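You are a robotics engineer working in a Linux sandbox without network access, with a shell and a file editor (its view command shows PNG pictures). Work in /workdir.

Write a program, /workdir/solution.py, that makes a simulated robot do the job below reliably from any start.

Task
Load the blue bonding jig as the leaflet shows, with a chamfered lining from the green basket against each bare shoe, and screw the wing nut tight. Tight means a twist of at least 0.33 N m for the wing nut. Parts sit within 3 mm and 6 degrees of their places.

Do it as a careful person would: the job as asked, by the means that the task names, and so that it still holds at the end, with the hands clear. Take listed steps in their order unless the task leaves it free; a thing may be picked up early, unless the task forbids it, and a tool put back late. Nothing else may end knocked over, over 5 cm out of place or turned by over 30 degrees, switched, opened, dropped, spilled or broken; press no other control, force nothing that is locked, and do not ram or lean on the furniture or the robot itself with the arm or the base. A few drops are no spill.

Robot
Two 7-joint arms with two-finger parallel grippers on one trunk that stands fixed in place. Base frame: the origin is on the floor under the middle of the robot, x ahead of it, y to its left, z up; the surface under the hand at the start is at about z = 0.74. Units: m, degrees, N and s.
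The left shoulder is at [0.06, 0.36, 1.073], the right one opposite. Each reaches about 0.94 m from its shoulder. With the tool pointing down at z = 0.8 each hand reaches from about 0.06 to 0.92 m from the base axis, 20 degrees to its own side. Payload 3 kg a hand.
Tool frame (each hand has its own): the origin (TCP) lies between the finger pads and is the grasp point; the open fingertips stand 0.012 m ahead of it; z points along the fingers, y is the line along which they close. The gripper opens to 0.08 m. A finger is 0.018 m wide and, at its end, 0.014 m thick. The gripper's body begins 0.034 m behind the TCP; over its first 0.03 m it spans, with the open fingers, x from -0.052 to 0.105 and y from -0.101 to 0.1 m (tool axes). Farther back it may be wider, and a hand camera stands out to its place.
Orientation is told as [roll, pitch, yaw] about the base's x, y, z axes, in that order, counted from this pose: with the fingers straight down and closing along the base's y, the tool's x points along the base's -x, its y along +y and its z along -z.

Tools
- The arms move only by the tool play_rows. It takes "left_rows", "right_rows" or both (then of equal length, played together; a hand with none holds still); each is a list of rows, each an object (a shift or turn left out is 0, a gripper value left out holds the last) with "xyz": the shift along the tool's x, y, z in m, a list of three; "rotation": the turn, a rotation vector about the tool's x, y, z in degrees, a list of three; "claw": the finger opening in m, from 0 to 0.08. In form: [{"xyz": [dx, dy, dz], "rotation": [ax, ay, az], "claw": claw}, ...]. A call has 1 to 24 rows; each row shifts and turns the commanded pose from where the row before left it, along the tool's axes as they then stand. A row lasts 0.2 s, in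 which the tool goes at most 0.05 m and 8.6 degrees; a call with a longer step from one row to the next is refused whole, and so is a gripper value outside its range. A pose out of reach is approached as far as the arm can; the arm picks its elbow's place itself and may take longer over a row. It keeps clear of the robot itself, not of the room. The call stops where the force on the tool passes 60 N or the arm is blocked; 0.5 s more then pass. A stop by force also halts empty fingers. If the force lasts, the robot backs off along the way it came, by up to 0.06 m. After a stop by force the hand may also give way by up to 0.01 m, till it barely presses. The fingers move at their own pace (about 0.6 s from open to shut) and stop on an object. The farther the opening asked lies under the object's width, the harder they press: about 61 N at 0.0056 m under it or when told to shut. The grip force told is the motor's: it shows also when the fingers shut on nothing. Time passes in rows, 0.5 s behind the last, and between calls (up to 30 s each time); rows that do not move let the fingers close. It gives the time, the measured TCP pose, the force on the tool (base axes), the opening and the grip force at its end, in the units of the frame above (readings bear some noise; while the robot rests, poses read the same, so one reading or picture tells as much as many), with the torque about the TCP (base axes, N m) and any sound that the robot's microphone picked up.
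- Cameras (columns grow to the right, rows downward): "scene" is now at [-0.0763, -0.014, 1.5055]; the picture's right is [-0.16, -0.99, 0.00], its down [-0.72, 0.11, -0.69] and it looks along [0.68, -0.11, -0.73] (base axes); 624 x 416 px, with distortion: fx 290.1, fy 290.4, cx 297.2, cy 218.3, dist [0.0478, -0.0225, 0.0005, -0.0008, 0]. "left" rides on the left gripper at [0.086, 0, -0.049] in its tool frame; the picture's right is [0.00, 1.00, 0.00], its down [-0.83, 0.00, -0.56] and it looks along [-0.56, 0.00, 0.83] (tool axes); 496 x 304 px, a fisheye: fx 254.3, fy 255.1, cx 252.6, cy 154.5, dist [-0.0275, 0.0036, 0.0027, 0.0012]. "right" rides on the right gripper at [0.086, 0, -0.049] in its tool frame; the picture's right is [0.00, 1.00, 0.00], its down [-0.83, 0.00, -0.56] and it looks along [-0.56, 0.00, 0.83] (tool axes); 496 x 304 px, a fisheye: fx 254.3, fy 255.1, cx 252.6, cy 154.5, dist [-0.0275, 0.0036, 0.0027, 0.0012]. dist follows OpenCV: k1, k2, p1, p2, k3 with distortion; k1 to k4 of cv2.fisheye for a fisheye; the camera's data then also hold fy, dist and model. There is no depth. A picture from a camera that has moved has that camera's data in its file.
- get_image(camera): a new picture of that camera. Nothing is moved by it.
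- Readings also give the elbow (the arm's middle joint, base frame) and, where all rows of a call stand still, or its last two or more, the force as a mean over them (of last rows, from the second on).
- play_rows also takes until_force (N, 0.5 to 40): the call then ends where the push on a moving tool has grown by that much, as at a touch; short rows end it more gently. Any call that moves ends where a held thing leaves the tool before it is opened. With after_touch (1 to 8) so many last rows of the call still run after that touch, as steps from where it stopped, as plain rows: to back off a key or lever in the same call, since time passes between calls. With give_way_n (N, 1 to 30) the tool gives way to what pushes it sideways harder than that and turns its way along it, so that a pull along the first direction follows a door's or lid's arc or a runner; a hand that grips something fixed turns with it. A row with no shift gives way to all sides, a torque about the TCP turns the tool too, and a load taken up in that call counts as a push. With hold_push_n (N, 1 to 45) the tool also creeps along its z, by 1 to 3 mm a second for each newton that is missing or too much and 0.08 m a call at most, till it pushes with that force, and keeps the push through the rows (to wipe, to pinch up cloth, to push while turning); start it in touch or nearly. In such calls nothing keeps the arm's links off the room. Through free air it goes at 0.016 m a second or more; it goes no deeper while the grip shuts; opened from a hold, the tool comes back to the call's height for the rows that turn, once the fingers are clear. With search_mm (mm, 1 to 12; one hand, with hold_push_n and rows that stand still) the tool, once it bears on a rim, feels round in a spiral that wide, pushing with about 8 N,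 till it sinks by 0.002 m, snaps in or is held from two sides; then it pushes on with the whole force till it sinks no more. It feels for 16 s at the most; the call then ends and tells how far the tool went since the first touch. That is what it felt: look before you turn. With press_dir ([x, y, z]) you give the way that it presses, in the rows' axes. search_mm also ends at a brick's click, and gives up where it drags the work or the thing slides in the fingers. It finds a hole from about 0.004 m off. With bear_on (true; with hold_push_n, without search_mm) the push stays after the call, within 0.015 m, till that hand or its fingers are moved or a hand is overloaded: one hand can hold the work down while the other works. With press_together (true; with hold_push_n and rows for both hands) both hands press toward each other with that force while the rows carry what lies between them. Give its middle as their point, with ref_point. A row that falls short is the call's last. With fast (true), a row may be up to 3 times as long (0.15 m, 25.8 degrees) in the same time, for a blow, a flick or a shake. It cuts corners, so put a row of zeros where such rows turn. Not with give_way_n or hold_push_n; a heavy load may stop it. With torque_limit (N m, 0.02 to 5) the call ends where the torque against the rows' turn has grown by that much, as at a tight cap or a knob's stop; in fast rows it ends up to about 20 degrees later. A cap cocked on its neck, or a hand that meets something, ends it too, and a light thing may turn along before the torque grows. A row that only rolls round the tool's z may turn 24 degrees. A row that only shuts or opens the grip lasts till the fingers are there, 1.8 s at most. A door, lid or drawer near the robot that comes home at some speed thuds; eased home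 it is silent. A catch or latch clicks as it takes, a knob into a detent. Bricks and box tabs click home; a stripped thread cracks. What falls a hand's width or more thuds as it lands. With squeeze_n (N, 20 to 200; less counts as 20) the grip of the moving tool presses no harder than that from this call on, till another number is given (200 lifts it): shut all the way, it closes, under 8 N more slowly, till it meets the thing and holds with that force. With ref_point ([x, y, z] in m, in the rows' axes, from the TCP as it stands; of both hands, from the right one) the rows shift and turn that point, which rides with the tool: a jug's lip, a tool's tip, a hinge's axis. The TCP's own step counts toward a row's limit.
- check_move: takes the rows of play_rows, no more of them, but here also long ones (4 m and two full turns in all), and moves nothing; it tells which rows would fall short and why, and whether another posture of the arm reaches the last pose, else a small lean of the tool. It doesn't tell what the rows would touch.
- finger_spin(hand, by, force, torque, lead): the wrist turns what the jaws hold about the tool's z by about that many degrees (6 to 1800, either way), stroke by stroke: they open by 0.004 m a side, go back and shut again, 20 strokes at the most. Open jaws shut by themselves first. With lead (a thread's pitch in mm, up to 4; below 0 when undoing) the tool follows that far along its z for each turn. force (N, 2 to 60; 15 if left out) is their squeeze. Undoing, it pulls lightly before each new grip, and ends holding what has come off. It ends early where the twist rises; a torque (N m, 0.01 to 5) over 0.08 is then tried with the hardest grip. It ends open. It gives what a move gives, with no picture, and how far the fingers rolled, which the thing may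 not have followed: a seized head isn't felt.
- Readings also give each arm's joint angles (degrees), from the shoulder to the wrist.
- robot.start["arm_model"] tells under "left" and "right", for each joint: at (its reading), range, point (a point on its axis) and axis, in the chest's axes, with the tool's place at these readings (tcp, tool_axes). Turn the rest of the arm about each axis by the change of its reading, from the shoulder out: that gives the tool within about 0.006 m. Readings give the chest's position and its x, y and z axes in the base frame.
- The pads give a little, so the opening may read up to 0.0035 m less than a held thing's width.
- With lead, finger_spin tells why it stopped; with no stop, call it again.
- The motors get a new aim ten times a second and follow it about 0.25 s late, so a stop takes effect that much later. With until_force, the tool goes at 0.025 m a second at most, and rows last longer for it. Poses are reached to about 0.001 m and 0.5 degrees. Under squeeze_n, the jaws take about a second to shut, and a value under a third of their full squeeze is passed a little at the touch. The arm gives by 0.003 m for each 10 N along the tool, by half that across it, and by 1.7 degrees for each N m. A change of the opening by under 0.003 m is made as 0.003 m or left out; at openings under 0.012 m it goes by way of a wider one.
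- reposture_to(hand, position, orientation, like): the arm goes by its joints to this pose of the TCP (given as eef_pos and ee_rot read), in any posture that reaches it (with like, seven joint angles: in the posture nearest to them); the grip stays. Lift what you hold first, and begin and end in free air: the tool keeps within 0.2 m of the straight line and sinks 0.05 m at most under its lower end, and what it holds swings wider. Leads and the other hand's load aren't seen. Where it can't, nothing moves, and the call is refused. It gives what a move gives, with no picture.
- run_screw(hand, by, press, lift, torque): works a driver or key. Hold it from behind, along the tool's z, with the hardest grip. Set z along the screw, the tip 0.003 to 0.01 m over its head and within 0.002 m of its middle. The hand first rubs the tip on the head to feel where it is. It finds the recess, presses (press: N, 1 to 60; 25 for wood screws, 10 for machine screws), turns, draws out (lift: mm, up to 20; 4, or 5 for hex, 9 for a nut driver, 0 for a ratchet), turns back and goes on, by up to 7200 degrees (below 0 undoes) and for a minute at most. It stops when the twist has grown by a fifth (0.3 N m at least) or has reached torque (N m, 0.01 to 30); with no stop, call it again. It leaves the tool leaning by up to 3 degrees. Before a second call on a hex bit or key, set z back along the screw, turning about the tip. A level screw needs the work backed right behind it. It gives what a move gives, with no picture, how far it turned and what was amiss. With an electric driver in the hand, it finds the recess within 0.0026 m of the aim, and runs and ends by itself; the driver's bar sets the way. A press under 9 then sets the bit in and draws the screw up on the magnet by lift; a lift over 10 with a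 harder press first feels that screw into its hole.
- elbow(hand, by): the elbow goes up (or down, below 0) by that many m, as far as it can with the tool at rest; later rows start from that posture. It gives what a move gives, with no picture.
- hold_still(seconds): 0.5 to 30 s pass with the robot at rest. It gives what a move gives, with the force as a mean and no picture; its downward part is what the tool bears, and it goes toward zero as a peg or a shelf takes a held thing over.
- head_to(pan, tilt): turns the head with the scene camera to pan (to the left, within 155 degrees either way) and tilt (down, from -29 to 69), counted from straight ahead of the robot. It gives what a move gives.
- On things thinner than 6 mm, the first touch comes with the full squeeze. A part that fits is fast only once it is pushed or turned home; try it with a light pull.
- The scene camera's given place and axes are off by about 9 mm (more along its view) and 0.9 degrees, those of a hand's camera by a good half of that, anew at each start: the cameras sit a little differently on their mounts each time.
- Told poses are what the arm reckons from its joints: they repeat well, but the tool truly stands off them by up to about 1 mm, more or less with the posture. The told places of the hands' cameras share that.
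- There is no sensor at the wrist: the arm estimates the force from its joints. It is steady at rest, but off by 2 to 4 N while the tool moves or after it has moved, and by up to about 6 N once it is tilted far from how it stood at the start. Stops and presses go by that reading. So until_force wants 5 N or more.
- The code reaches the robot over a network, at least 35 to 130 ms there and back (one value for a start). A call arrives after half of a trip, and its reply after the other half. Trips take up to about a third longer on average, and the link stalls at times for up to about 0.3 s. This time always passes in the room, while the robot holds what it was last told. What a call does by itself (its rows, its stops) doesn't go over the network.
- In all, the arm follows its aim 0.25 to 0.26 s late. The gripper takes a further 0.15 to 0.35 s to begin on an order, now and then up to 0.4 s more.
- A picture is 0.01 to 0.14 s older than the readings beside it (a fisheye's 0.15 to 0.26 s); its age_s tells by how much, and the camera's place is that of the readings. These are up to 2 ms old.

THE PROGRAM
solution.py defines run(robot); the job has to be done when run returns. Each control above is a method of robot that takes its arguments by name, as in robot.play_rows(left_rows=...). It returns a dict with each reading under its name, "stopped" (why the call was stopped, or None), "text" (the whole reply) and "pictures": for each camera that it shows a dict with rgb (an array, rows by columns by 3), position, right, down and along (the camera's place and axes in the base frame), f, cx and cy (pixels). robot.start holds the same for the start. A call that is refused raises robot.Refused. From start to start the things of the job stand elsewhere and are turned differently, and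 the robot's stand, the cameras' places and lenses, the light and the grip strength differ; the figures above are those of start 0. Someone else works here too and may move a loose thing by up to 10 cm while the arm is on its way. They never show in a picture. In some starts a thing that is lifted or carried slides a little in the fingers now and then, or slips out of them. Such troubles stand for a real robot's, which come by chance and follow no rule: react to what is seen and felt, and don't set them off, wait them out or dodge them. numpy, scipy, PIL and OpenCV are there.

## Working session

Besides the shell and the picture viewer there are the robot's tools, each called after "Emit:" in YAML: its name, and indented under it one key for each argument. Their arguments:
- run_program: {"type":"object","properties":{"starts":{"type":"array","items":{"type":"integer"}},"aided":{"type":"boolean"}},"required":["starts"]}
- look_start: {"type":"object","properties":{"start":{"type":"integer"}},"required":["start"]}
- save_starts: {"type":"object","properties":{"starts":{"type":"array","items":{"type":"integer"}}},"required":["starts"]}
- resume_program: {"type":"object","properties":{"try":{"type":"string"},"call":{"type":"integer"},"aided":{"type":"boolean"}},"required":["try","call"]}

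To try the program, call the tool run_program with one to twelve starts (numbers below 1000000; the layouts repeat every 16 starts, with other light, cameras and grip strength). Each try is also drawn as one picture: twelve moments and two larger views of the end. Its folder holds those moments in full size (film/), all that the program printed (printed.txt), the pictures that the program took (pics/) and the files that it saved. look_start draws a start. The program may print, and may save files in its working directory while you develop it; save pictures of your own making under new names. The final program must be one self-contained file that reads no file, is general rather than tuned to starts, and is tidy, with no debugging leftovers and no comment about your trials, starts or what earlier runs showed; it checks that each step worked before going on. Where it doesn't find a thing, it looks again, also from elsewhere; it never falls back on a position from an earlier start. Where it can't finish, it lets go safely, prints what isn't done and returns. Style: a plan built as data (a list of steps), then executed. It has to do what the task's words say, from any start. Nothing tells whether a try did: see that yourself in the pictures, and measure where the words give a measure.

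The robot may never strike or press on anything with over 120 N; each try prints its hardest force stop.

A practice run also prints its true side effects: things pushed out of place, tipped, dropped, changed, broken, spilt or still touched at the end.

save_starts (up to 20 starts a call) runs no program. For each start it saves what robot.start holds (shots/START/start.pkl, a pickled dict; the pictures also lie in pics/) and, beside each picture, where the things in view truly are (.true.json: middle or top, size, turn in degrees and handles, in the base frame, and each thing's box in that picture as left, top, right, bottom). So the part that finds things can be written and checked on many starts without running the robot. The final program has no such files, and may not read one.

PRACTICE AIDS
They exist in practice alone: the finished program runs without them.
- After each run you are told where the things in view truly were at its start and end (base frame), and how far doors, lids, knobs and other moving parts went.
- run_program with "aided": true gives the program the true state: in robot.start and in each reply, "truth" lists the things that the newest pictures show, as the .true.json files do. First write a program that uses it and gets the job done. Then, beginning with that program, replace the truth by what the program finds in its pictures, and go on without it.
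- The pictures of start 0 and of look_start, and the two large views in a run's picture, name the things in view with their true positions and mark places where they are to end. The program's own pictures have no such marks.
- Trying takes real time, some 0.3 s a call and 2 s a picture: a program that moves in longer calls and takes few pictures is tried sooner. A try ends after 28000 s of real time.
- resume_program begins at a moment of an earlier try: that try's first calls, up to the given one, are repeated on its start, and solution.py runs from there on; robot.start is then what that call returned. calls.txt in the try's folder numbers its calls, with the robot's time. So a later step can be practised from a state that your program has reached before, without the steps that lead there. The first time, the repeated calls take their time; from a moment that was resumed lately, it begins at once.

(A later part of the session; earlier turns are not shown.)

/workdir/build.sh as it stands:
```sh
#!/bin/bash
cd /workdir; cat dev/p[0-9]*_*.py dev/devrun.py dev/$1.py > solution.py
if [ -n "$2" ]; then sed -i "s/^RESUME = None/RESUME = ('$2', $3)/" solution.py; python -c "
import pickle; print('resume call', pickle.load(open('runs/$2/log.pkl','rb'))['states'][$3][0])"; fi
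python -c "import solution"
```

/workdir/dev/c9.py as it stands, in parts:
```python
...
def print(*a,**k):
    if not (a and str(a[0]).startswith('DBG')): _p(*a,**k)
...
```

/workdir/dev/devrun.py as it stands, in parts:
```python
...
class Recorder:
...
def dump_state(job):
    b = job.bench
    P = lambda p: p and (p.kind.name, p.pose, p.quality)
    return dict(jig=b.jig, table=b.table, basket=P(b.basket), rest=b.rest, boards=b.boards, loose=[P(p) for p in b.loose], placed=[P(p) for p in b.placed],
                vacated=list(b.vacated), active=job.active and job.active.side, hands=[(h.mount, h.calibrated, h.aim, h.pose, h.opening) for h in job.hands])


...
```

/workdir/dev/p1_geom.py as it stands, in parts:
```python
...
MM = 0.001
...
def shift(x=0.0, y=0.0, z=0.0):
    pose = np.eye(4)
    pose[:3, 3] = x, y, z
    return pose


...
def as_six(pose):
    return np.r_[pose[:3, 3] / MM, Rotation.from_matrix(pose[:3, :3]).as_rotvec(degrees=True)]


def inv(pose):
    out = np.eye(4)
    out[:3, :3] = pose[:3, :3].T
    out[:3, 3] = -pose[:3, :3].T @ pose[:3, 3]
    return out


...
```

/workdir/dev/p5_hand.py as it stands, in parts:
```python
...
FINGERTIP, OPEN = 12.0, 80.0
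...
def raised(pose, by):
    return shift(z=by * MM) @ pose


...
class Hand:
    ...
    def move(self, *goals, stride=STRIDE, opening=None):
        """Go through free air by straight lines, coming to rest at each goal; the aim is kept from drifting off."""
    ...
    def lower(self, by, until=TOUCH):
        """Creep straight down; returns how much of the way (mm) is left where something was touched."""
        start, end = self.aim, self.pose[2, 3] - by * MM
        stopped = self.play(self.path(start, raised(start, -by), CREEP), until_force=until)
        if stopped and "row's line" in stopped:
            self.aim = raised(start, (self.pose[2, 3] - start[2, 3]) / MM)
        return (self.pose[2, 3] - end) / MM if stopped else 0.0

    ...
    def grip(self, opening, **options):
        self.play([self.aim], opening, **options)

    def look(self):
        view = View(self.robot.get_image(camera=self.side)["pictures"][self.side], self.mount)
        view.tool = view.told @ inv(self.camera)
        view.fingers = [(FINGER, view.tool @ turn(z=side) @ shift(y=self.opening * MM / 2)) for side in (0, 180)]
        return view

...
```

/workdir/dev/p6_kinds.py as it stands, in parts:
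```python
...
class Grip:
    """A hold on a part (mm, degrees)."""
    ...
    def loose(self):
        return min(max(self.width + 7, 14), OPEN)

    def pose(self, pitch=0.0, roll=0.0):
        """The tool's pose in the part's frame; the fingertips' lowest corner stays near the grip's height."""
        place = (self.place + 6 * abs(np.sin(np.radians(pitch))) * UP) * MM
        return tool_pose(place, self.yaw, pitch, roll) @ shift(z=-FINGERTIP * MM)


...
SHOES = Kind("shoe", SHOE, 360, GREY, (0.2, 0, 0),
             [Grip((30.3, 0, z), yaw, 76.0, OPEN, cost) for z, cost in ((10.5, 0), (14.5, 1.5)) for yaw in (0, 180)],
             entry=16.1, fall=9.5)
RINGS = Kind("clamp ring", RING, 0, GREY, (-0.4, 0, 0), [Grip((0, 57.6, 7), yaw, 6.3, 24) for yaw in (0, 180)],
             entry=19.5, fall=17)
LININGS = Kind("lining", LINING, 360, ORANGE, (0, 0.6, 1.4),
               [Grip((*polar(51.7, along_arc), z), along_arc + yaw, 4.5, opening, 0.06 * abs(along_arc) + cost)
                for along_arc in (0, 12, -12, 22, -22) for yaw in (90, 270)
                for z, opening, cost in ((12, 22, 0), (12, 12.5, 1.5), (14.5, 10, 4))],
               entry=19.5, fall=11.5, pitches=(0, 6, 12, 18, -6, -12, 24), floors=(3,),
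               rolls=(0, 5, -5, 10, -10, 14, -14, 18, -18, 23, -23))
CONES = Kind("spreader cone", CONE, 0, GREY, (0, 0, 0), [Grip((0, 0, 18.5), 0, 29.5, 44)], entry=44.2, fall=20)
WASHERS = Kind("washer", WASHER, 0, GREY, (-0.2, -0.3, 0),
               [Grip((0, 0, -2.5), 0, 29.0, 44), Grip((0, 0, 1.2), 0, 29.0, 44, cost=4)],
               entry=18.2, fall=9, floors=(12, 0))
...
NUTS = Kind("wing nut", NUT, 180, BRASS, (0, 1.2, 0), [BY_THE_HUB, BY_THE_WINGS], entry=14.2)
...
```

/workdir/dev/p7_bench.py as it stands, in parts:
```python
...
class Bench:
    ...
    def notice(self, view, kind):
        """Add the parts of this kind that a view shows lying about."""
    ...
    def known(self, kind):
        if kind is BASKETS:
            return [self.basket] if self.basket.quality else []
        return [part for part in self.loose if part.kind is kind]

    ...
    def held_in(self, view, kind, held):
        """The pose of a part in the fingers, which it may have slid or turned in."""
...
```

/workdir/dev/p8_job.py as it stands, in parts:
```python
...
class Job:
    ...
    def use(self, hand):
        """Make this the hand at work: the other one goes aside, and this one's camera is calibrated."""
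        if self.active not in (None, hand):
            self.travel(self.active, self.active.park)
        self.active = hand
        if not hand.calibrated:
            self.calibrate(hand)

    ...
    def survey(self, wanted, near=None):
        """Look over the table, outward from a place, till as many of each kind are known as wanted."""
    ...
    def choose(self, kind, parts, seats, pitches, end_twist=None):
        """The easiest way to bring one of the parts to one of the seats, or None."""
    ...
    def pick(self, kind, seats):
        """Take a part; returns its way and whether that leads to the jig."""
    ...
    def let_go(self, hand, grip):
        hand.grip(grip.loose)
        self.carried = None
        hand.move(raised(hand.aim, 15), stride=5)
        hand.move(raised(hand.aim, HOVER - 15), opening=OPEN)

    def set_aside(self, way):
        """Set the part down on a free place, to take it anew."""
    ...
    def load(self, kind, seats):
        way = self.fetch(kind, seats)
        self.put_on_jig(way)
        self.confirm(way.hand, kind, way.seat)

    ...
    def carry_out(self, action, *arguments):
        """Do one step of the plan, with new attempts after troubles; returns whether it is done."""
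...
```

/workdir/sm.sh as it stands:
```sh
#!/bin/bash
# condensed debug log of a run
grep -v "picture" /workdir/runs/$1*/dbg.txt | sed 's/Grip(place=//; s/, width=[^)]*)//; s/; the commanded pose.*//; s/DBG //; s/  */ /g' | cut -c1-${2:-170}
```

View /workdir/runs/021_start31/film.png

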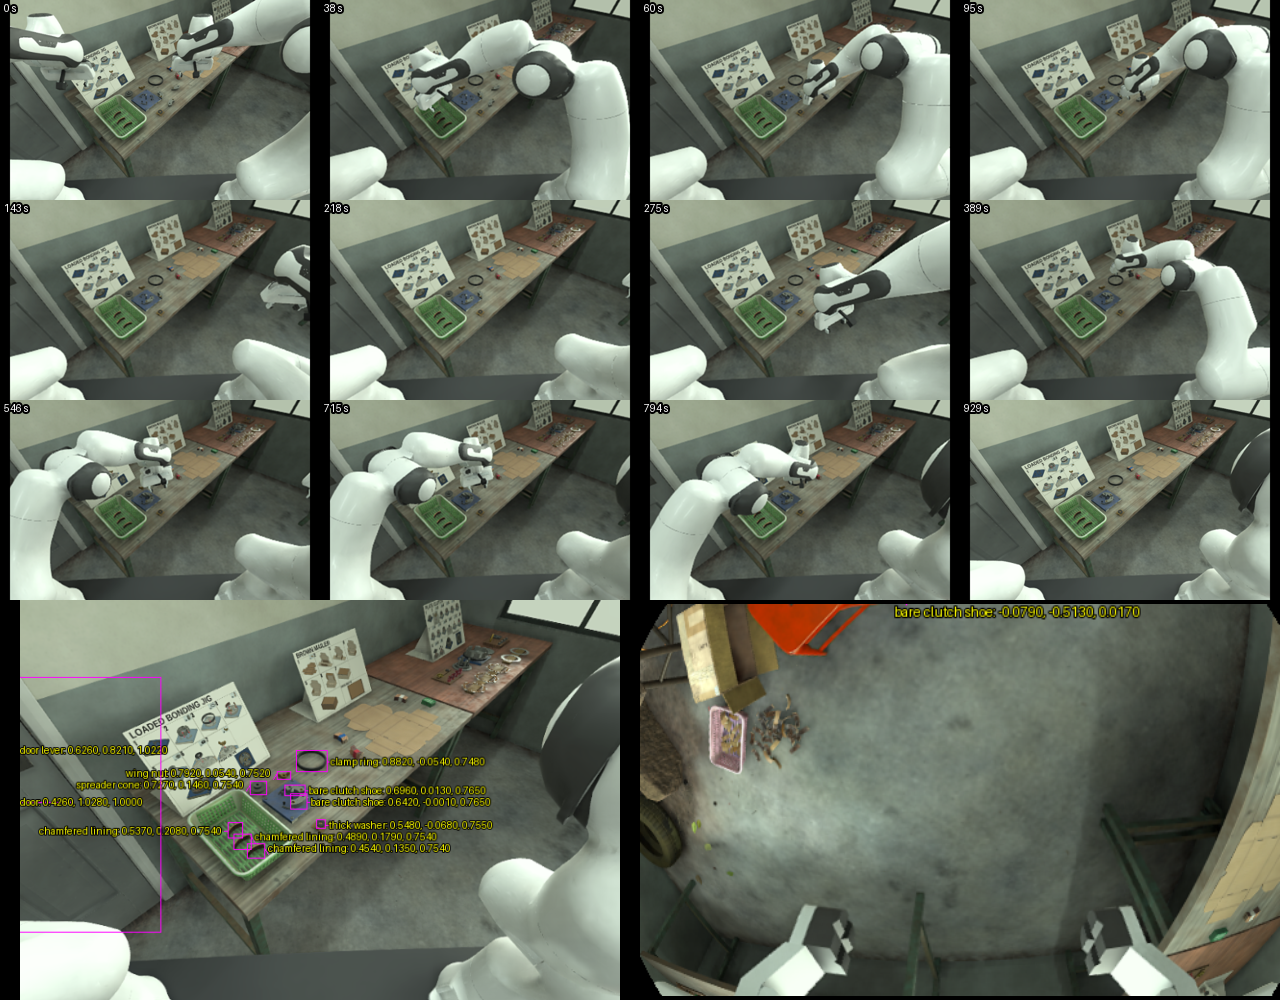

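```bash
cd /workdir/dev; cat > c13.py <<'E'
from lg import *
import sys
for d in sorted(glob.glob('/workdir/runs/0[12]*/log.pkl')):
    name=d.split('/')[-2]
    if name<sys.argv[1]: continue
    log=pickle.load(open(d,'rb'))['log']
    for i,(n,kw,r) in enumerate(log):
        if r.get('stopped') and 'left the tool' in r['stopped']:
            side='left' if 'left_rows' in kw else 'right'
            k=i
            while not (log[k][0]=='play_rows' and log[k][1].get(side+'_rows',[{}])[-1].get('claw',1)==0): k-=1
            g=log[k][2]
            print(name,i,r['stopped'][:20],'| grip call',k,'t',g['time'],np.array(g[side+'_eef_pos']),g[side+'_ee_rot'],'w',g[side+'_grip_width'],g[side+'_grasp_force'])
            for m in range(k+1,i+2):
                q=log[m][2]
                if side+'_eef_pos' in q: print('     ',m,log[m][0],len(log[m][1].get(side+'_rows',[])),q['time'],(np.array(q[side+'_eef_pos'])-g[side+'_eef_pos'])*1000,q[side+'_ee_rot'],'w',q[side+'_grip_width'],q[side+'_grasp_force'],q[side+'_ft_force'])
E
python3 c13.py 019
```

```text
019_start21 25 stopped in row 6 (ri | grip call 24 t 55.3 [ 0.45 -0.17  0.77] [-0.1, -0.3, 119.4] w 0.0766 39.7
      25 play_rows 6 56.8 [ 0.   0.  21.3] [-0.2, -0.3, 119.4] w 0.0665 0.1 [-0.9, 0.6, -2.2]
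      26 play_rows 1 58.0 [ 0.1  0.  21.2] [-0.2, -0.3, 119.4] w 0.0741 0.0 [-0.8, 0.4, -1.9]
020_start18 65 stopped in row 5 (ri | grip call 64 t 110.6 [ 0.39 -0.07  0.76] [0.4, 0.0, 173.2] w 0.076 63.2
      65 play_rows 6 112.0 [ 0.8 -0.2 21.4] [0.2, 0.1, 173.2] w 0.0502 0.1 [-0.5, 0.0, -1.0]
      66 play_rows 1 113.4 [ 0.7 -0.1 21.3] [0.2, 0.0, 173.2] w 0.0584 0.1 [-0.3, -0.4, -1.4]
020_start21 25 stopped in row 6 (ri | grip call 24 t 55.6 [ 0.45 -0.17  0.77] [0.0, -0.2, 119.4] w 0.0766 39.6
      25 play_rows 6 57.1 [-0.1  0.1 21.8] [0.0, -0.2, 119.4] w 0.0665 0.1 [-0.3, -0.5, -2.2]
      26 play_rows 1 58.5 [-0.1  0.2 22. ] [-0.1, -0.2, 119.5] w 0.0746 0.1 [-0.5, -0.5, -1.9]
021_start21 64 stopped in row 9 (ri | grip call 62 t 107.6 [ 0.48 -0.27  0.77] [0.0, 0.4, 147.4] w 0.0766 39.8
      63 play_rows 6 109.3 [-0.5 -0.3 21.9] [0.0, 0.4, 147.4] w 0.0766 39.7 [-0.8, 0.9, -4.9]
      64 play_rows 18 111.7 [ 29.7 127.9  50.3] [-0.1, -0.1, 164.5] w 0.0239 0.0 [-0.2, -0.6, -1.7]
      65 play_rows 1 113.0 [ 30.  128.1  50.5] [0.0, 0.0, 164.5] w 0.032 0.0 [-0.2, -1.4, -1.6]
021_start23 28 stopped in row 13 (r | grip call 26 t 58.4 [ 0.62 -0.2   0.75] [0.1, 0.1, 68.9] w 0.0766 30.1
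      27 play_rows 6 60.2 [ 0.1 -0.3 22.4] [0.1, 0.1, 68.9] w 0.0766 30.1 [-1.9, -0.4, -0.4]
      28 play_rows 17 63.8 [ 18.3 205.5  73.6] [-0.3, 0.1, 104.5] w 0.0 21.9 [-1.6, -0.7, 2.4]
      29 play_rows 1 65.0 [ 18.4 205.6  73.5] [-0.3, 0.1, 104.5] w 0.008 0.0 [-1.7, -0.1, 1.4]
021_start24 26 stopped in row 4 (ri | grip call 24 t 54.8 [ 0.59 -0.19  0.77] [-0.1, -0.3, 94.4] w 0.0767 36.7
      25 play_rows 6 56.5 [-0.1  0.3 21.7] [-0.1, -0.3, 94.4] w 0.0767 37.2 [1.0, 0.2, -2.4]
      26 play_rows 16 57.8 [ 0.4  0.4 73.1] [0.3, -0.4, 94.4] w 0.0666 0.1 [1.7, 0.1, 0.1]
      27 play_rows 1 59.2 [ 0.   0.4 73.1] [0.2, -0.4, 94.4] w 0.0743 0.0 [1.5, -0.6, 0.4]
021_start24 58 stopped in row 6 (ri | grip call 57 t 103.5 [ 0.62 -0.21  0.77] [0.1, 0.1, 127.0] w 0.0767 36.7
      58 play_rows 6 105.2 [ 0.1  0.  22.6] [0.1, 0.1, 127.0] w 0.0632 0.1 [0.7, 0.4, 0.1]
      59 play_rows 1 106.3 [ 0.2  0.  22.5] [0.0, 0.1, 127.0] w 0.0717 0.0 [-0.3, 0.2, -0.2]
021_start31 30 stopped in row 4 (ri | grip call 28 t 58.2 [ 0.63 -0.15  0.76] [-0.1, -0.1, 58.2] w 0.0764 63.7
      29 play_rows 6 60.0 [ 0.4 -0.1 22.1] [-0.1, 0.0, 58.2] w 0.0764 63.1 [0.9, 0.3, -3.5]
      30 play_rows 17 61.3 [ 0.  -0.4 72.9] [0.2, 0.0, 58.2] w 0.0473 0.1 [0.7, -1.3, -2.0]
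      31 play_rows 1 62.7 [ 0.  -0.3 72.8] [0.1, 0.0, 58.2] w 0.0554 0.1 [0.1, -0.7, -0.7]
021_start31 64 stopped in row 4 (ri | grip call 62 t 106.0 [ 0.66 -0.22  0.76] [0.0, 0.1, 16.6] w 0.0764 62.7
      63 play_rows 6 107.8 [ 0.2 -0.3 21.5] [0.1, 0.1, 16.6] w 0.0764 63.3 [0.2, -1.4, -4.1]
      64 play_rows 19 109.0 [ 0.1 -0.6 73.6] [0.0, -0.1, 16.7] w 0.0663 0.0 [0.8, -2.8, -0.1]
      65 play_rows 1 110.2 [-0.1 -0.5 73.8] [0.0, -0.1, 16.7] w 0.0738 0.1 [0.6, -2.2, -1.4]
```

```bash
cd /workdir/dev; cat > t5.py <<'E'


MODE = "radial"
def run(robot):
    import pickle, time, traceback
    np.set_printoptions(precision=1, suppress=True, linewidth=170, legacy="1.25")
    rec, states = Recorder(robot), {}
    try:
        job = Job(rec)
        job.carry_out("get_bearings"); job.use(job.hands[0]); job.survey({SHOES: 3})
        states[0] = rec.n, dump_state(job)
        b = job.bench
        if MODE == "radial":
            SHOES.grips = [Grip((36.5, 0, 8), yaw, 23.5, 40) for yaw in (90, 270)]
        SHOES.pitches = (0,)
        for cycle in range(7):
            try:
                part = min(b.known(SHOES), key=lambda p: np.linalg.norm(p.middle - b.jig[:3, 3] - [0.1, -0.15, 0]))
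                keep = b.loose; b.loose = [part]
                b.free_seats = lambda k, s: s
                way, _ = job.pick(SHOES, [part.pose])
                h = way.hand; start = h.aim; held = way.held
                h.move(raised(start, 50), stride=25)
                for dx in (0.04, 0):
                    h.move(shift(x=dx) @ raised(start, 50), stride=5)
                    new = b.held_in(h.look(), SHOES, held)
                    print("cycle", cycle, "t", rec.log[-2][2]["time"], "w", round(h.opening, 1), as_six(new @ inv(held)))
                    held = new
                way.held = held; way.seat = part.pose
                job.set_aside(way)
            except Trouble as t:
                h = job.active
                print("cycle", cycle, "TROUBLE", str(t)[-60:], "t", rec.log[-1][2].get("time"), "w", h.opening, "tcp", (h.pose[:3, 3] - part.middle) / MM)
                h.grip(OPEN); h.move(raised(h.aim, (b.table + 0.13 - h.aim[2, 3]) / MM)); job.carried = None
                b.loose = []; b.notice(h.look(), SHOES)
                print("   landed", [(as_six(inv(part.pose) @ p.pose @ shift(x=.032))[[0, 1, 5]] - [32, 0, 0]).round().tolist() for p in b.loose])
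                if not b.loose: break
        states[99] = rec.n, dump_state(job)
    except Exception:
        print(traceback.format_exc())
    finally:
        pickle.dump(dict(log=rec.log, states=states), open("log.pkl", "wb"))
E
cd ..; ./build.sh t5
```

```text
(no output)
```

Emit:
run_program:
  starts: [24,31,21]

```text
start 24: the program ran to its end; ended at 203 s after 147 calls; force stops 0; side effects: none; picture: runs/022_start24/film.png
truly, at the start (base frame, m): clamp ring middle [0.798, -0.065, 0.75], turned 128.0 degrees; spreader cone middle [0.657, 0.084, 0.756], turned 135.0 degrees; chamfered lining middle [0.435, 0.09, 0.756], turned 40.0 degrees; bare clutch shoe middle [0.592, -0.189, 0.753], turned 94.0 degrees; chamfered lining middle [0.466, 0.137, 0.756], turned 47.0 degrees; bare clutch shoe middle [0.781, -0.218, 0.753], turned -46.0 degrees; chamfered lining middle [0.512, 0.169, 0.756], turned 54.0 degrees; bare clutch shoe middle [0.669, -0.246, 0.753], turned -101.0 degrees; thick washer middle [0.516, -0.065, 0.757], turned 131.0 degrees; wing nut middle [0.731, 0.041, 0.755], turned 124.0 degrees; green basket middle [0.471, 0.134, 0.781], turned 46.0 degrees; washer rest middle [0.516, -0.065, 0.749], turned -49.0 degrees; leaflet middle [0.8, 0.264, 0.876], turned -38.0 degrees
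truly, at the end (base frame, m): clamp ring middle [0.798, -0.065, 0.75], turned 128.0 degrees; spreader cone middle [0.657, 0.084, 0.756], turned 135.0 degrees; chamfered lining middle [0.435, 0.09, 0.756], turned 40.0 degrees; bare clutch shoe middle [0.601, -0.165, 0.76], turned -4.0 degrees; chamfered lining middle [0.466, 0.137, 0.756], turned 47.0 degrees; bare clutch shoe middle [0.795, -0.232, 0.76], turned 61.0 degrees; chamfered lining middle [0.512, 0.169, 0.756], turned 54.0 degrees; bare clutch shoe middle [0.669, -0.246, 0.753], turned -101.0 degrees; thick washer middle [0.516, -0.065, 0.757], turned 131.0 degrees; wing nut middle [0.731, 0.041, 0.755], turned 124.0 degrees; red-taped bundle middle [0.855, -0.293, 0.753], turned -58.0 degrees; washer rest middle [0.516, -0.065, 0.749], turned -49.0 degrees; brown mailer left inner wall middle [0.897, -0.398, 0.744], turned to 0.0 degrees (shut 90.0, open 0.0); brown mailer left wall top middle [0.918, -0.42, 0.744], turned to 0.0 degrees (shut 90.0, open 0.0); door lever middle [0.59, 0.765, 1.024], turned to -0.0 degrees (shut 0.0, open 40.0); blue-taped bundle middle [0.98, -0.25, 0.753], turned -56.0 degrees
truly, parts that move: door lever turns from 0 (shut) to 40 (open) degrees: -0 at the start, -0 to -0 on the way, -0 at the end; door turns from 0 (shut) to 100 (open) degrees: 0 at the start, 0 to 0 on the way, 0 at the end; brown mailer left inner wall turns from 90 (shut) to 0 (open) degrees: 0 at the start, 0 to 0 on the way, 0 at the end; brown mailer left wall top turns from 90 (shut) to 0 (open) degrees: 0 at the start, 0 to 0 on the way, 0 at the end; brown mailer left outer wall turns from 90 (shut) to 0 (open) degrees: 0 at the start, 0 to 0 on the way, 0 at the end; brown mailer left back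 ear turns from 90 (shut) to 0 (open) degrees: 0 at the start, 0 to 0 on the way, 0 at the end
cycle 0 t 52.8 w 24.0 [ 0.  -0.2  0.3 -0.6  0.7  0.6]
cycle 0 t 55.6 w 24.0 [ 0.   0.   0.   0.1  0.1 -0.2]
cycle 1 t 77.3 w 24.0 [ 0.1 -0.1  0.1 -0.5  0.2  0.3]
cycle 1 t 79.9 w 24.0 [-0.2 -0.   0.3  0.1  0.3  0.4]
cycle 2 t 102.3 w 24.0 [-1.8 -0.6 -0.2 -0.8  0.5 -2.4]
cycle 2 t 105.1 w 24.0 [ 0.   0.1 -0.1  0.1 -0.1 -0.3]
cycle 3 t 130.1 w 24.0 [-0.6 -0.3 -0.2 -0.7  0.7 -0.3]
cycle 3 t 132.6 w 24.0 [ 0.1 -0.  -0.1 -0.1 -0.2  0. ]
cycle 4 TROUBLE ng left the tool; the commanded pose is now the measured one t 153.9 w 0.0 tcp [ 2.9 -3.1 83.3]
   landed [[-152.0, -108.0, 138.0]]
cycle 5 TROUBLE ng left the tool; the commanded pose is now the measured one t 170.9 w 0.0 tcp [-0.1  4.7 81.2]
   landed [[-62.0, -72.0, 164.0]]
cycle 6 t 190.2 w 24.1 [ 0.5 -0.2 -0.1 -1.  -0.   0.3]
cycle 6 t 193.0 w 24.1 [ 0.1  0.1 -0.1  0.3 -0.  -0.2]

start 31: the program ran to its end; ended at 101 s after 66 calls; force stops 0; side effects: none; picture: runs/022_start31/film.png
truly, at the start (base frame, m): clamp ring middle [0.882, -0.054, 0.748], turned -66.0 degrees; spreader cone middle [0.727, 0.146, 0.754], turned 80.0 degrees; chamfered lining middle [0.454, 0.135, 0.754], turned 36.0 degrees; bare clutch shoe middle [0.707, -0.081, 0.751], turned -76.0 degrees; chamfered lining middle [0.489, 0.179, 0.754], turned 43.0 degrees; bare clutch shoe middle [0.629, -0.148, 0.751], turned 58.0 degrees; chamfered lining middle [0.537, 0.208, 0.754], turned 50.0 degrees; bare clutch shoe middle [0.776, -0.202, 0.751], turned -154.0 degrees; thick washer middle [0.548, -0.068, 0.755], turned 144.0 degrees; wing nut middle [0.792, 0.054, 0.752], turned -76.0 degrees; washer rest middle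 [0.548, -0.068, 0.747], turned -36.0 degrees; green basket middle [0.493, 0.177, 0.779], turned 42.0 degrees; red-taped bundle middle [0.901, -0.237, 0.761], turned -58.0 degrees; leaflet middle [0.822, 0.32, 0.874], turned -41.0 degrees
truly, at the end (base frame, m): clamp ring middle [0.882, -0.054, 0.748], turned -66.0 degrees; spreader cone middle [0.727, 0.146, 0.754], turned 80.0 degrees; chamfered lining middle [0.454, 0.135, 0.754], turned 36.0 degrees; bare clutch shoe middle [0.707, -0.081, 0.751], turned -76.0 degrees; chamfered lining middle [0.489, 0.179, 0.754], turned 43.0 degrees; bare clutch shoe middle [0.629, -0.148, 0.751], turned 58.0 degrees; chamfered lining middle [0.537, 0.208, 0.754], turned 50.0 degrees; bare clutch shoe middle [0.812, -0.198, 0.751], turned -153.0 degrees; thick washer middle [0.548, -0.068, 0.755], turned 144.0 degrees; wing nut middle [0.792, 0.054, 0.752], turned -76.0 degrees; washer rest middle [0.548, -0.068, 0.747], turned -36.0 degrees; red-taped bundle middle [0.901, -0.237, 0.761], turned -58.0 degrees; green basket middle [0.493, 0.177, 0.779], turned 42.0 degrees; blue-taped bundle middle [1.025, -0.192, 0.751], turned -55.0 degrees; brown mailer left inner wall middle [0.942, -0.34, 0.742], turned to 0.0 degrees (shut 90.0, open 0.0); door lever middle [0.626, 0.821, 1.022], turned to -0.0 degrees (shut 0.0, open 40.0)
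truly, parts that move: door lever turns from 0 (shut) to 40 (open) degrees: -0 at the start, -0 to -0 on the way, -0 at the end; door turns from 0 (shut) to 100 (open) degrees: 0 at the start, 0 to 0 on the way, 0 at the end; brown mailer left inner wall turns from 90 (shut) to 0 (open) degrees: 0 at the start, 0 to 0 on the way, 0 at the end; brown mailer left wall top turns from 90 (shut) to 0 (open) degrees: 0 at the start, 0 to 0 on the way, 0 at the end; brown mailer left outer wall turns from 90 (shut) to 0 (open) degrees: 0 at the start, 0 to 0 on the way, 0 at the end; brown mailer left front ear turns from 90 (shut) to 0 (open) degrees: -0 at the start, -0 to -0 on the way, -0 at the end
cycle 0 t 56.6 w 23.9 [-0.7  0.1  0.   0.7 -0.2 -0.5]
cycle 0 t 59.2 w 23.9 [-0.1  0.   0.1 -0.1 -0.1 -0.1]
cycle 1 TROUBLE ng left the tool; the commanded pose is now the measured one t 78.6 w 0.0 tcp [-4.5 -1.9 82.4]
   landed [[-34.0, 10.0, 2.0], [108.0, -114.0, -147.0], [8.0, -139.0, 79.0]]
cycle 2 TROUBLE no hand can bring the shoe to its seat t None w 80.10000000000001 tcp [  64.5 -122.7  120.6]
   landed [[140.0, 69.0, -78.0], [44.0, -94.0, 134.0], [1.0, -1.0, -0.0]]
cycle 3 TROUBLE no hand can bring the shoe to its seat t None w 80.10000000000001 tcp [  64.7 -121.6  120.2]
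   landed [[138.0, 70.0, -77.0], [44.0, -93.0, 134.0], [-0.0, 0.0, -0.0]]
cycle 4 TROUBLE no hand can bring the shoe to its seat t None w 40.0 tcp [ 1.9 -4.9 65.4]
   landed [[46.0, -91.0, 134.0], [136.0, 73.0, -76.0], [-0.0, -0.0, -0.0]]
cycle 5 TROUBLE no hand can bring the shoe to its seat t None w 80.10000000000001 tcp [  2.1  -5.5 120.8]
   landed [[47.0, -90.0, 135.0], [-0.0, 0.0, 0.0], [136.0, 75.0, -75.0]]
cycle 6 TROUBLE no hand can bring the shoe to its seat t None w 80.10000000000001 tcp [  2.   -5.7 120.5]
   landed [[47.0, -91.0, 134.0], [137.0, 74.0, -76.0], [-0.0, -0.0, -0.0]]

start 21: the program ran to its end; ended at 223 s after 165 calls; force stops 0; side effects: none; picture: runs/022_start21/film.png
truly, at the start (base frame, m): clamp ring middle [0.711, -0.201, 0.752], turned 86.0 degrees; spreader cone middle [0.575, -0.163, 0.758], turned -96.0 degrees; chamfered lining middle [0.506, 0.184, 0.758], turned -4.0 degrees; bare clutch shoe middle [0.45, -0.087, 0.755], turned 121.0 degrees; chamfered lining middle [0.561, 0.196, 0.758], turned 3.0 degrees; bare clutch shoe middle [0.45, -0.169, 0.755], turned -60.0 degrees; chamfered lining middle [0.616, 0.187, 0.758], turned 10.0 degrees; bare clutch shoe middle [0.476, -0.27, 0.755], turned 147.0 degrees; thick washer middle [0.422, -0.005, 0.759], turned 111.0 degrees; wing nut middle [0.667, 0.021, 0.756], turned -47.0 degrees; green basket middle [0.563, 0.191, 0.783], turned 2.0 degrees; red-taped bundle middle [0.601, -0.333, 0.755], turned 85.0 degrees; washer rest middle [0.422, -0.005, 0.751], turned -69.0 degrees; blue-taped bundle middle [0.727, -0.371, 0.755], turned -93.0 degrees
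truly, at the end (base frame, m): clamp ring middle [0.711, -0.201, 0.752], turned 86.0 degrees; spreader cone middle [0.575, -0.163, 0.758], turned -96.0 degrees; chamfered lining middle [0.506, 0.184, 0.758], turned -4.0 degrees; bare clutch shoe middle [0.45, -0.087, 0.755], turned 121.0 degrees; chamfered lining middle [0.561, 0.196, 0.758], turned 3.0 degrees; bare clutch shoe middle [0.449, -0.168, 0.755], turned -58.0 degrees; chamfered lining middle [0.616, 0.187, 0.758], turned 10.0 degrees; bare clutch shoe middle [0.476, -0.27, 0.755], turned 147.0 degrees; thick washer middle [0.422, -0.005, 0.759], turned 111.0 degrees; wing nut middle [0.667, 0.021, 0.756], turned -47.0 degrees; washer rest middle [0.422, -0.005, 0.751], turned -69.0 degrees; red-taped bundle middle [0.601, -0.333, 0.755], turned 85.0 degrees; brown mailer left inner wall middle [0.571, -0.437, 0.746], turned to 0.0 degrees (shut 90.0, open 0.0); brown mailer left wall top middle [0.574, -0.468, 0.746], turned to 0.0 degrees (shut 90.0, open 0.0); blue-taped bundle middle [0.727, -0.371, 0.755], turned -93.0 degrees; brown mailer left front ear middle [0.493, -0.514, 0.746], turned to -0.0 degrees (shut 90.0, open 0.0)
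truly, parts that move: brown mailer front wall turns from 90 (shut) to 0 (open) degrees: 0 at the start, 0 to 0 on the way, 0 at the end; brown mailer right front ear turns from 90 (shut) to 0 (open) degrees: -0 at the start, -0 to -0 on the way, -0 at the end; brown mailer left front ear turns from 90 (shut) to 0 (open) degrees: -0 at the start, -0 to -0 on the way, -0 at the end; brown mailer left inner wall turns from 90 (shut) to 0 (open) degrees: 0 at the start, 0 to 0 on the way, 0 at the end; brown mailer left wall top turns from 90 (shut) to 0 (open) degrees: 0 at the start, 0 to 0 on the way, 0 at the end; brown mailer left outer wall turns from 90 (shut) to 0 (open) degrees: 0 at the start, 0 to 0 on the way, 0 at the end
cycle 0 t 55.2 w 23.8 [-1.6 -0.3  1.8  0.1  0.5 -1.7]
cycle 0 t 57.9 w 23.8 [ 0.   0.1 -0.  -0.1  0.  -0.2]
cycle 1 t 80.4 w 23.9 [-0.5 -0.2  0.4  0.1  0.7  0. ]
cycle 1 t 83.1 w 23.9 [-0.1  0.   0.1 -0.   0.1 -0.1]
cycle 2 t 106.7 w 23.9 [-0.3 -0.2  0.7  0.1  0.7 -0.1]
cycle 2 t 109.5 w 23.9 [-0.   0.   0.1 -0.1  0.2 -0. ]
cycle 3 t 133.3 w 23.9 [-0.4 -0.1  1.   0.3  0.7 -0.1]
cycle 3 t 135.9 w 23.9 [-0.2  0.   0.2 -0.2  0.   0. ]
cycle 4 t 158.0 w 24.0 [ 0.4 -0.   0.5  0.3  1.   1.4]
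cycle 4 t 160.6 w 24.0 [-0.1  0.   0.1 -0.1 -0.   0. ]
cycle 5 t 184.3 w 23.9 [ 0.1 -0.1  0.6  0.1  1.   0.8]
cycle 5 t 187.1 w 23.9 [-0.1 -0.   0.1 -0.2 -0.   0. ]
cycle 6 t 210.6 w 23.9 [-0.4 -0.2  1.1  0.1  0.5 -0.2]
cycle 6 t 213.2 w 23.9 [-0.2 -0.   0.2 -0.3  0.2  0. ]
```

```bash
cd /workdir/dev; cat > t6.py <<'E'


def run(robot):
    import pickle, time, traceback
    np.set_printoptions(precision=0, suppress=True, linewidth=170, legacy="1.25")
    rec, states = Recorder(robot), {}
    try:
        job = Job(rec)
        job.carry_out("get_bearings"); job.carry_out("take_stock"); job.survey({LININGS: 3}, job.bench.basket.middle)
        states[0] = rec.n, dump_state(job)
        b = job.bench; b.free_seats = lambda k, s: s
        out = []
        for cycle, kind in enumerate([LININGS, CONES, RINGS, NUTS, LININGS, WASHERS] * 3):
            if not b.known(kind): continue
            try:
                part = b.known(kind)[cycle % len(b.known(kind))]
                kind.fall = 3
                way = job.choose(kind, [part], [part.pose], kind.pitches)
                if not way: continue
                job.plan = lambda k, s: (way, True)
                job.pick(kind, [part.pose])
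                h = way.hand; start = h.aim; held = way.held
                h.move(raised(start, 40), stride=15)
                h.move(raised(start, 20), raised(start, 40), stride=3)
                new = b.held_in(h.look(), kind, held)
                d = as_six(new @ inv(held))
                out.append(kind.name[:4] + ("" if np.abs(d).max() < 3 else str(d)))
                h.move(raised(start, -16), stride=10); h.lower(6); job.let_go(h, way.grip); b.loose.append(part)
            except Trouble as t:
                h = job.active
                print("cycle", cycle, kind.name, "TROUBLE", str(t)[:75], "w", h.opening, "tcp", (h.pose[:3, 3] - part.middle) / MM)
                h.grip(min(h.opening + 10, OPEN)); h.move(raised(h.aim, (b.table + 0.13 - h.aim[2, 3]) / MM)); job.carried = None
                b.loose = [p for p in b.loose if p is not part]; b.notice(h.look(), kind)
                print("   landed", [as_six(inv(part.pose) @ p.pose)[[0, 1, 5]].round().tolist() for p in b.known(kind)])
        print(" ".join(out))
        states[99] = rec.n, dump_state(job)
    except Exception:
        print(traceback.format_exc())
    finally:
        pickle.dump(dict(log=rec.log, states=states), open("log.pkl", "wb"))
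E
cd ..; ./build.sh t6; ./sm.sh 021_start24 200 | grep -v "^survey" | sed -n '/step 8/,$p' | head -48;  ./sm.sh 021_start29 200 | grep -B32 -A12 "does not go" | cut -c1-120
```

```text
== step 8 stand the third lining between a shoe and the ring call 160 cpu 61
choose lining 8.6 ('right', (47.93540528110291, -19.367160879602654, 12), yaw=68, 6)
again lining 1.84 [-0.07 -0.64 -0.06 -0. -0. -0.07]
close 0.9 285 [ 0.2 0.04 -0.01 0. 0. -0.33]
grasp off [ 0.1 0.13 0.76 0.02 0.16 -0.19] 0.0
width 4.1000000000000005
held 0.56 148 [-0.13 -0.41 -0.17 -0.44 -1.39 0.33]
held 0.63 131 [ -4.01 -0.17 1.05 0.08 -10.27 -0.53]
line up [ 0.19 0.27 -0.29 -0.04 0.1 0. ] [ -2.06 -0.07 -0.6 0.12 -10.27 -0.22]
held 0.69 131 [-0.04 -0.01 -0.05 -0.07 0.3 0.02]
held 0.71 136 [-5.19 -0.11 2.83 -0.03 -4.69 0.1 ]
line up [-0.01 0.31 -0.16 -0.05 0.11 0.17] [0.14 0.16 0.04 0.1 0.03 0.04]
 [178] stopped: stopped in row 6 (right hand): the force on the tool changed by as much as was asked
lowered 7.90625 12.376746011264261 20.582996011264232 [ 1. -1.5 1.9]
held 0.65 133 [ 0.04 -0.01 0.04 -0.14 0.02 -0.25]
held 0.79 138 [-5.02 0.01 2.98 -0.07 -4.99 0.03]
line up [-0.06 0.27 0.02 -0.05 0.1 0.16] [-2.39 -0.16 -0.92 -0.17 -5.06 -0.23]
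held 0.76 138 [ 0.05 -0.01 0.02 0.05 0.23 0.04]
held 0.76 135 [ 1.33 0.05 -0.7 0.63 -4.26 -0.68]
line up [ 0.22 0.19 0.14 -0.02 0.11 0.15] [ 0.09 -0.43 0.03 0.06 -0.03 -0.1 ]
 [186] stopped: stopped in row 7 (right hand): the force on the tool changed by as much as was asked
lowered 3.953125 15.07104510480084 19.324170104800807 [ 0.5 -1.5 2. ]
held 0.73 139 [-0.25 -0.14 -0.14 0.34 0.01 -0.39]
held 0.74 136 [-0.17 -0.04 -0.03 0.9 -4.75 -0.84]
line up [ 0.38 0.14 -0.09 0.01 0.1 0.13] [-0.96 0.39 -0.36 0.21 -0.12 -0.79]
 [192] stopped: stopped in row 7 (right hand): the force on the tool changed by as much as was asked
lowered 3.953125 15.437321693511196 19.690446693511166 [-0.3 -1.1 0.5]
held 0.72 137 [ 0.02 -0.11 -0.01 0.03 0.73 -0.26]
held 0.72 141 [-2.99 -0.11 2.05 0.31 -4.71 -0.38]
line up [ 0.17 -0.12 -0.14 -0.03 0.09 0.14] [-0.33 -0.57 -0.12 0.02 0.4 -0.48]
 [198] stopped: stopped in row 7 (right hand): the force on the tool changed by as much as was asked
lowered 3.953125 14.474705091841788 18.727830091841756 [ 0.6 -0.3 1.7]
Trouble: the lining does not go onto its seat.
held 0.6 136 [-0.13 0.02 -0.1 0.21 -0.04 -0.27]
held 0.57 179 [ 5.39 1.01 5.1 -0.16 -9.28 0.15]
choose lining 8.7 ('right', (47.93540528110291, -19.367160879602654, 12), yaw=68, 6)
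again lining 0.0 [ 5.47 -7.39 0.02 -0. 0. 10.98]
choose lining 4.4 ('right', (50.57023095793776, -10.749034415278159, 12), yaw=78, -12)
again lining 1.5 [ 0.51 1.09 -0.1 -0. -0. -0.01]
close 0.65 326 [-0.16 -0.32 -0.04 -0. 0. 0.03]
 [236] stopped: stopped in row 6 (right hand): the force on the tool changed by as much as was asked
grasp off [-2.49 -0.19 -8.66 -0.04 -0.1 -0.2 ] 8.984103480846883
Trouble: the fingers met something at the lining.
choose lining 4.5 ('right', (50.57023095793776, -10.749034415278159, 12), yaw=78, -12)
again lining 1.5 [ 1.57 -2.7 -0.1 -0. 0. 3.37]
close 0.75 324 [-0.29 -0.31 -0.08 -0. 0. -0.27]
 [245] stopped: stopped in row 6 (right hand): the force on the tool changed by as much as was asked
grasp off [-2.81 -0.34 -8.77 -0.04 0.1 -0.2 ] 9.163585512991567
line up [-0.88 -0.01 0.01 0.05 0.01 0.05] [ 0.57 1.43 0.06 -0.09 0.28 0.59]
lowered 8.625 0.0 8.710020351168524 [0.8 2.7 2. ]
seated lining 0.86 [-1.23 0. -0.88 -0.09 0.09 0.91] 1.7336279589262509 0.9205110216606206
== step 7 stand the second lining between a shoe and the ring call 118 cpu 40
choose lining 8.3 ('right', (50.57023095793776, -10.749034415278159, 12), yaw=78, 12)
again lining 2.02 [-0.55 -0.81 0.06 -0. -0. 0.95]
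close 0.91 352 [ 0.01 -0.34 -0.04 -0. 0. -0.27]
grasp off [ 0.48 -1.18 0.53 -0.14 -0.14 0.14] 0.0
width 3.7
held 0.6 196 [-0.06 0.01 -0.15 0.1 1.54 1.14]
held 0.78 195 [-5.15 -0.15 1.95 0.51 0.38 -0.69]
line up [ 0.18 0.93 -1.07 -0.06 -0.06 0.09] [-3.91 -0.05 -0.8 0.28 0.38 -0.55]
held 0.81 197 [ 0.07 -0.06 0.01 -0.25 0.14 -0.11]
held 0.83 197 [-2.26 -0.02 0.87 0.16 0.64 0.02]
line up [ 0.05 0.65 -0.58 -0.09 -0.09 0.1 ] [-0.57 -0.73 -0.12 -0.06 0.12 -0.26]
 [136] stopped: stopped in row 9 (right hand): the force on the tool changed by as much as was asked
lowered 6.46875 10.359952969466123 17.128702969466115 [ 2.2 -0.4 1.6]
held 0.78 197 [ 0.17 -0.02 -0.01 -0.89 -0.65 0.17]
held 0.82 195 [-2.91 0.07 0.99 -0.48 0.03 0.22]
line up [ 0.35 0.64 -0.56 -0.08 -0.1 0.12] [-0.13 -0.65 -0.02 -1.02 -0.43 -0.17]
 [140] stopped: stopped in row 9 (right hand): the force on the tool changed by as much as was asked
lowered 6.828125 10.244968063814696 17.373093063814736 [2.3 2.4 0.3]
held 0.76 200 [ 0.48 -0.12 0.16 -1.02 -0.59 0.04]
held 0.77 194 [-2.97 0.02 1.02 -0.11 0.25 -0.03]
line up [ 0.24 0.56 -0.75 -0.07 -0.11 0.09] [ 0.92 -1. 0.24 -1.05 -0.52 -0.07]
 [144] stopped: stopped in row 9 (right hand): the force on the tool changed by as much as was asked
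lowered 6.828125 10.905884250519748 18.034009250519787 [ 2.8 2.1 -1.2]
held 0.75 200 [ 0.03 -0.01 -0.09 -0.01 -0.03 -0.03]
held 0.78 196 [-3.18 0.09 0.92 0.48 0.62 -0.01]
line up [ 0.32 0.81 -0.76 -0.06 -0.11 0.08] [ 0.4 -0.23 0.1 0.01 -0.07 -0.41]
 [150] stopped: stopped in row 8 (right hand): the force on the tool changed by as much as was asked
lowered 7.1875 10.549675987170382 18.03717598717036 [1.4 1.3 0.4]
Trouble: the lining does not go onto its seat.
held 0.77 201 [-0.01 -0.09 -0.01 0.25 -0.46 -0.21]
held 0.79 197 [-4.38 -0.01 1.73 0.71 0.58 0.21]
choose lining 8.4 ('right', (50.57023095793776, -10.749034415278159, 12), yaw=78, 12)
again lining 1.9 [-0.87 -3.56 -0.01 -0. -0. -0.46]
close 0.84 361 [-0.32 -0.21 -0. -0. 0. 0.26]
grasp off [ 0.8 0.08 -0.8 0. -0.4 0.38] 0.0
width 3.7
held 0.78 192 [-0.6 0.04 -0.03 1. 1.06 -1.58]
held 0.75 200 [-4.3 -0.14 2.84 0.79 0.59 -0.61]
line up [ 0.04 0.82 -0.58 -0.05 -0.07 0.08] [-0.07 1.01 -0. 0.98 0.96 -1.45]
lowered 8.984375 0.0 9.479525191981475 [1.5 2.4 2.1]
seated lining 0.82 [-0.31 0.33 0.37 -0.19 0.05 0.75] 1.0814118883927468 0.7731357718702737
```

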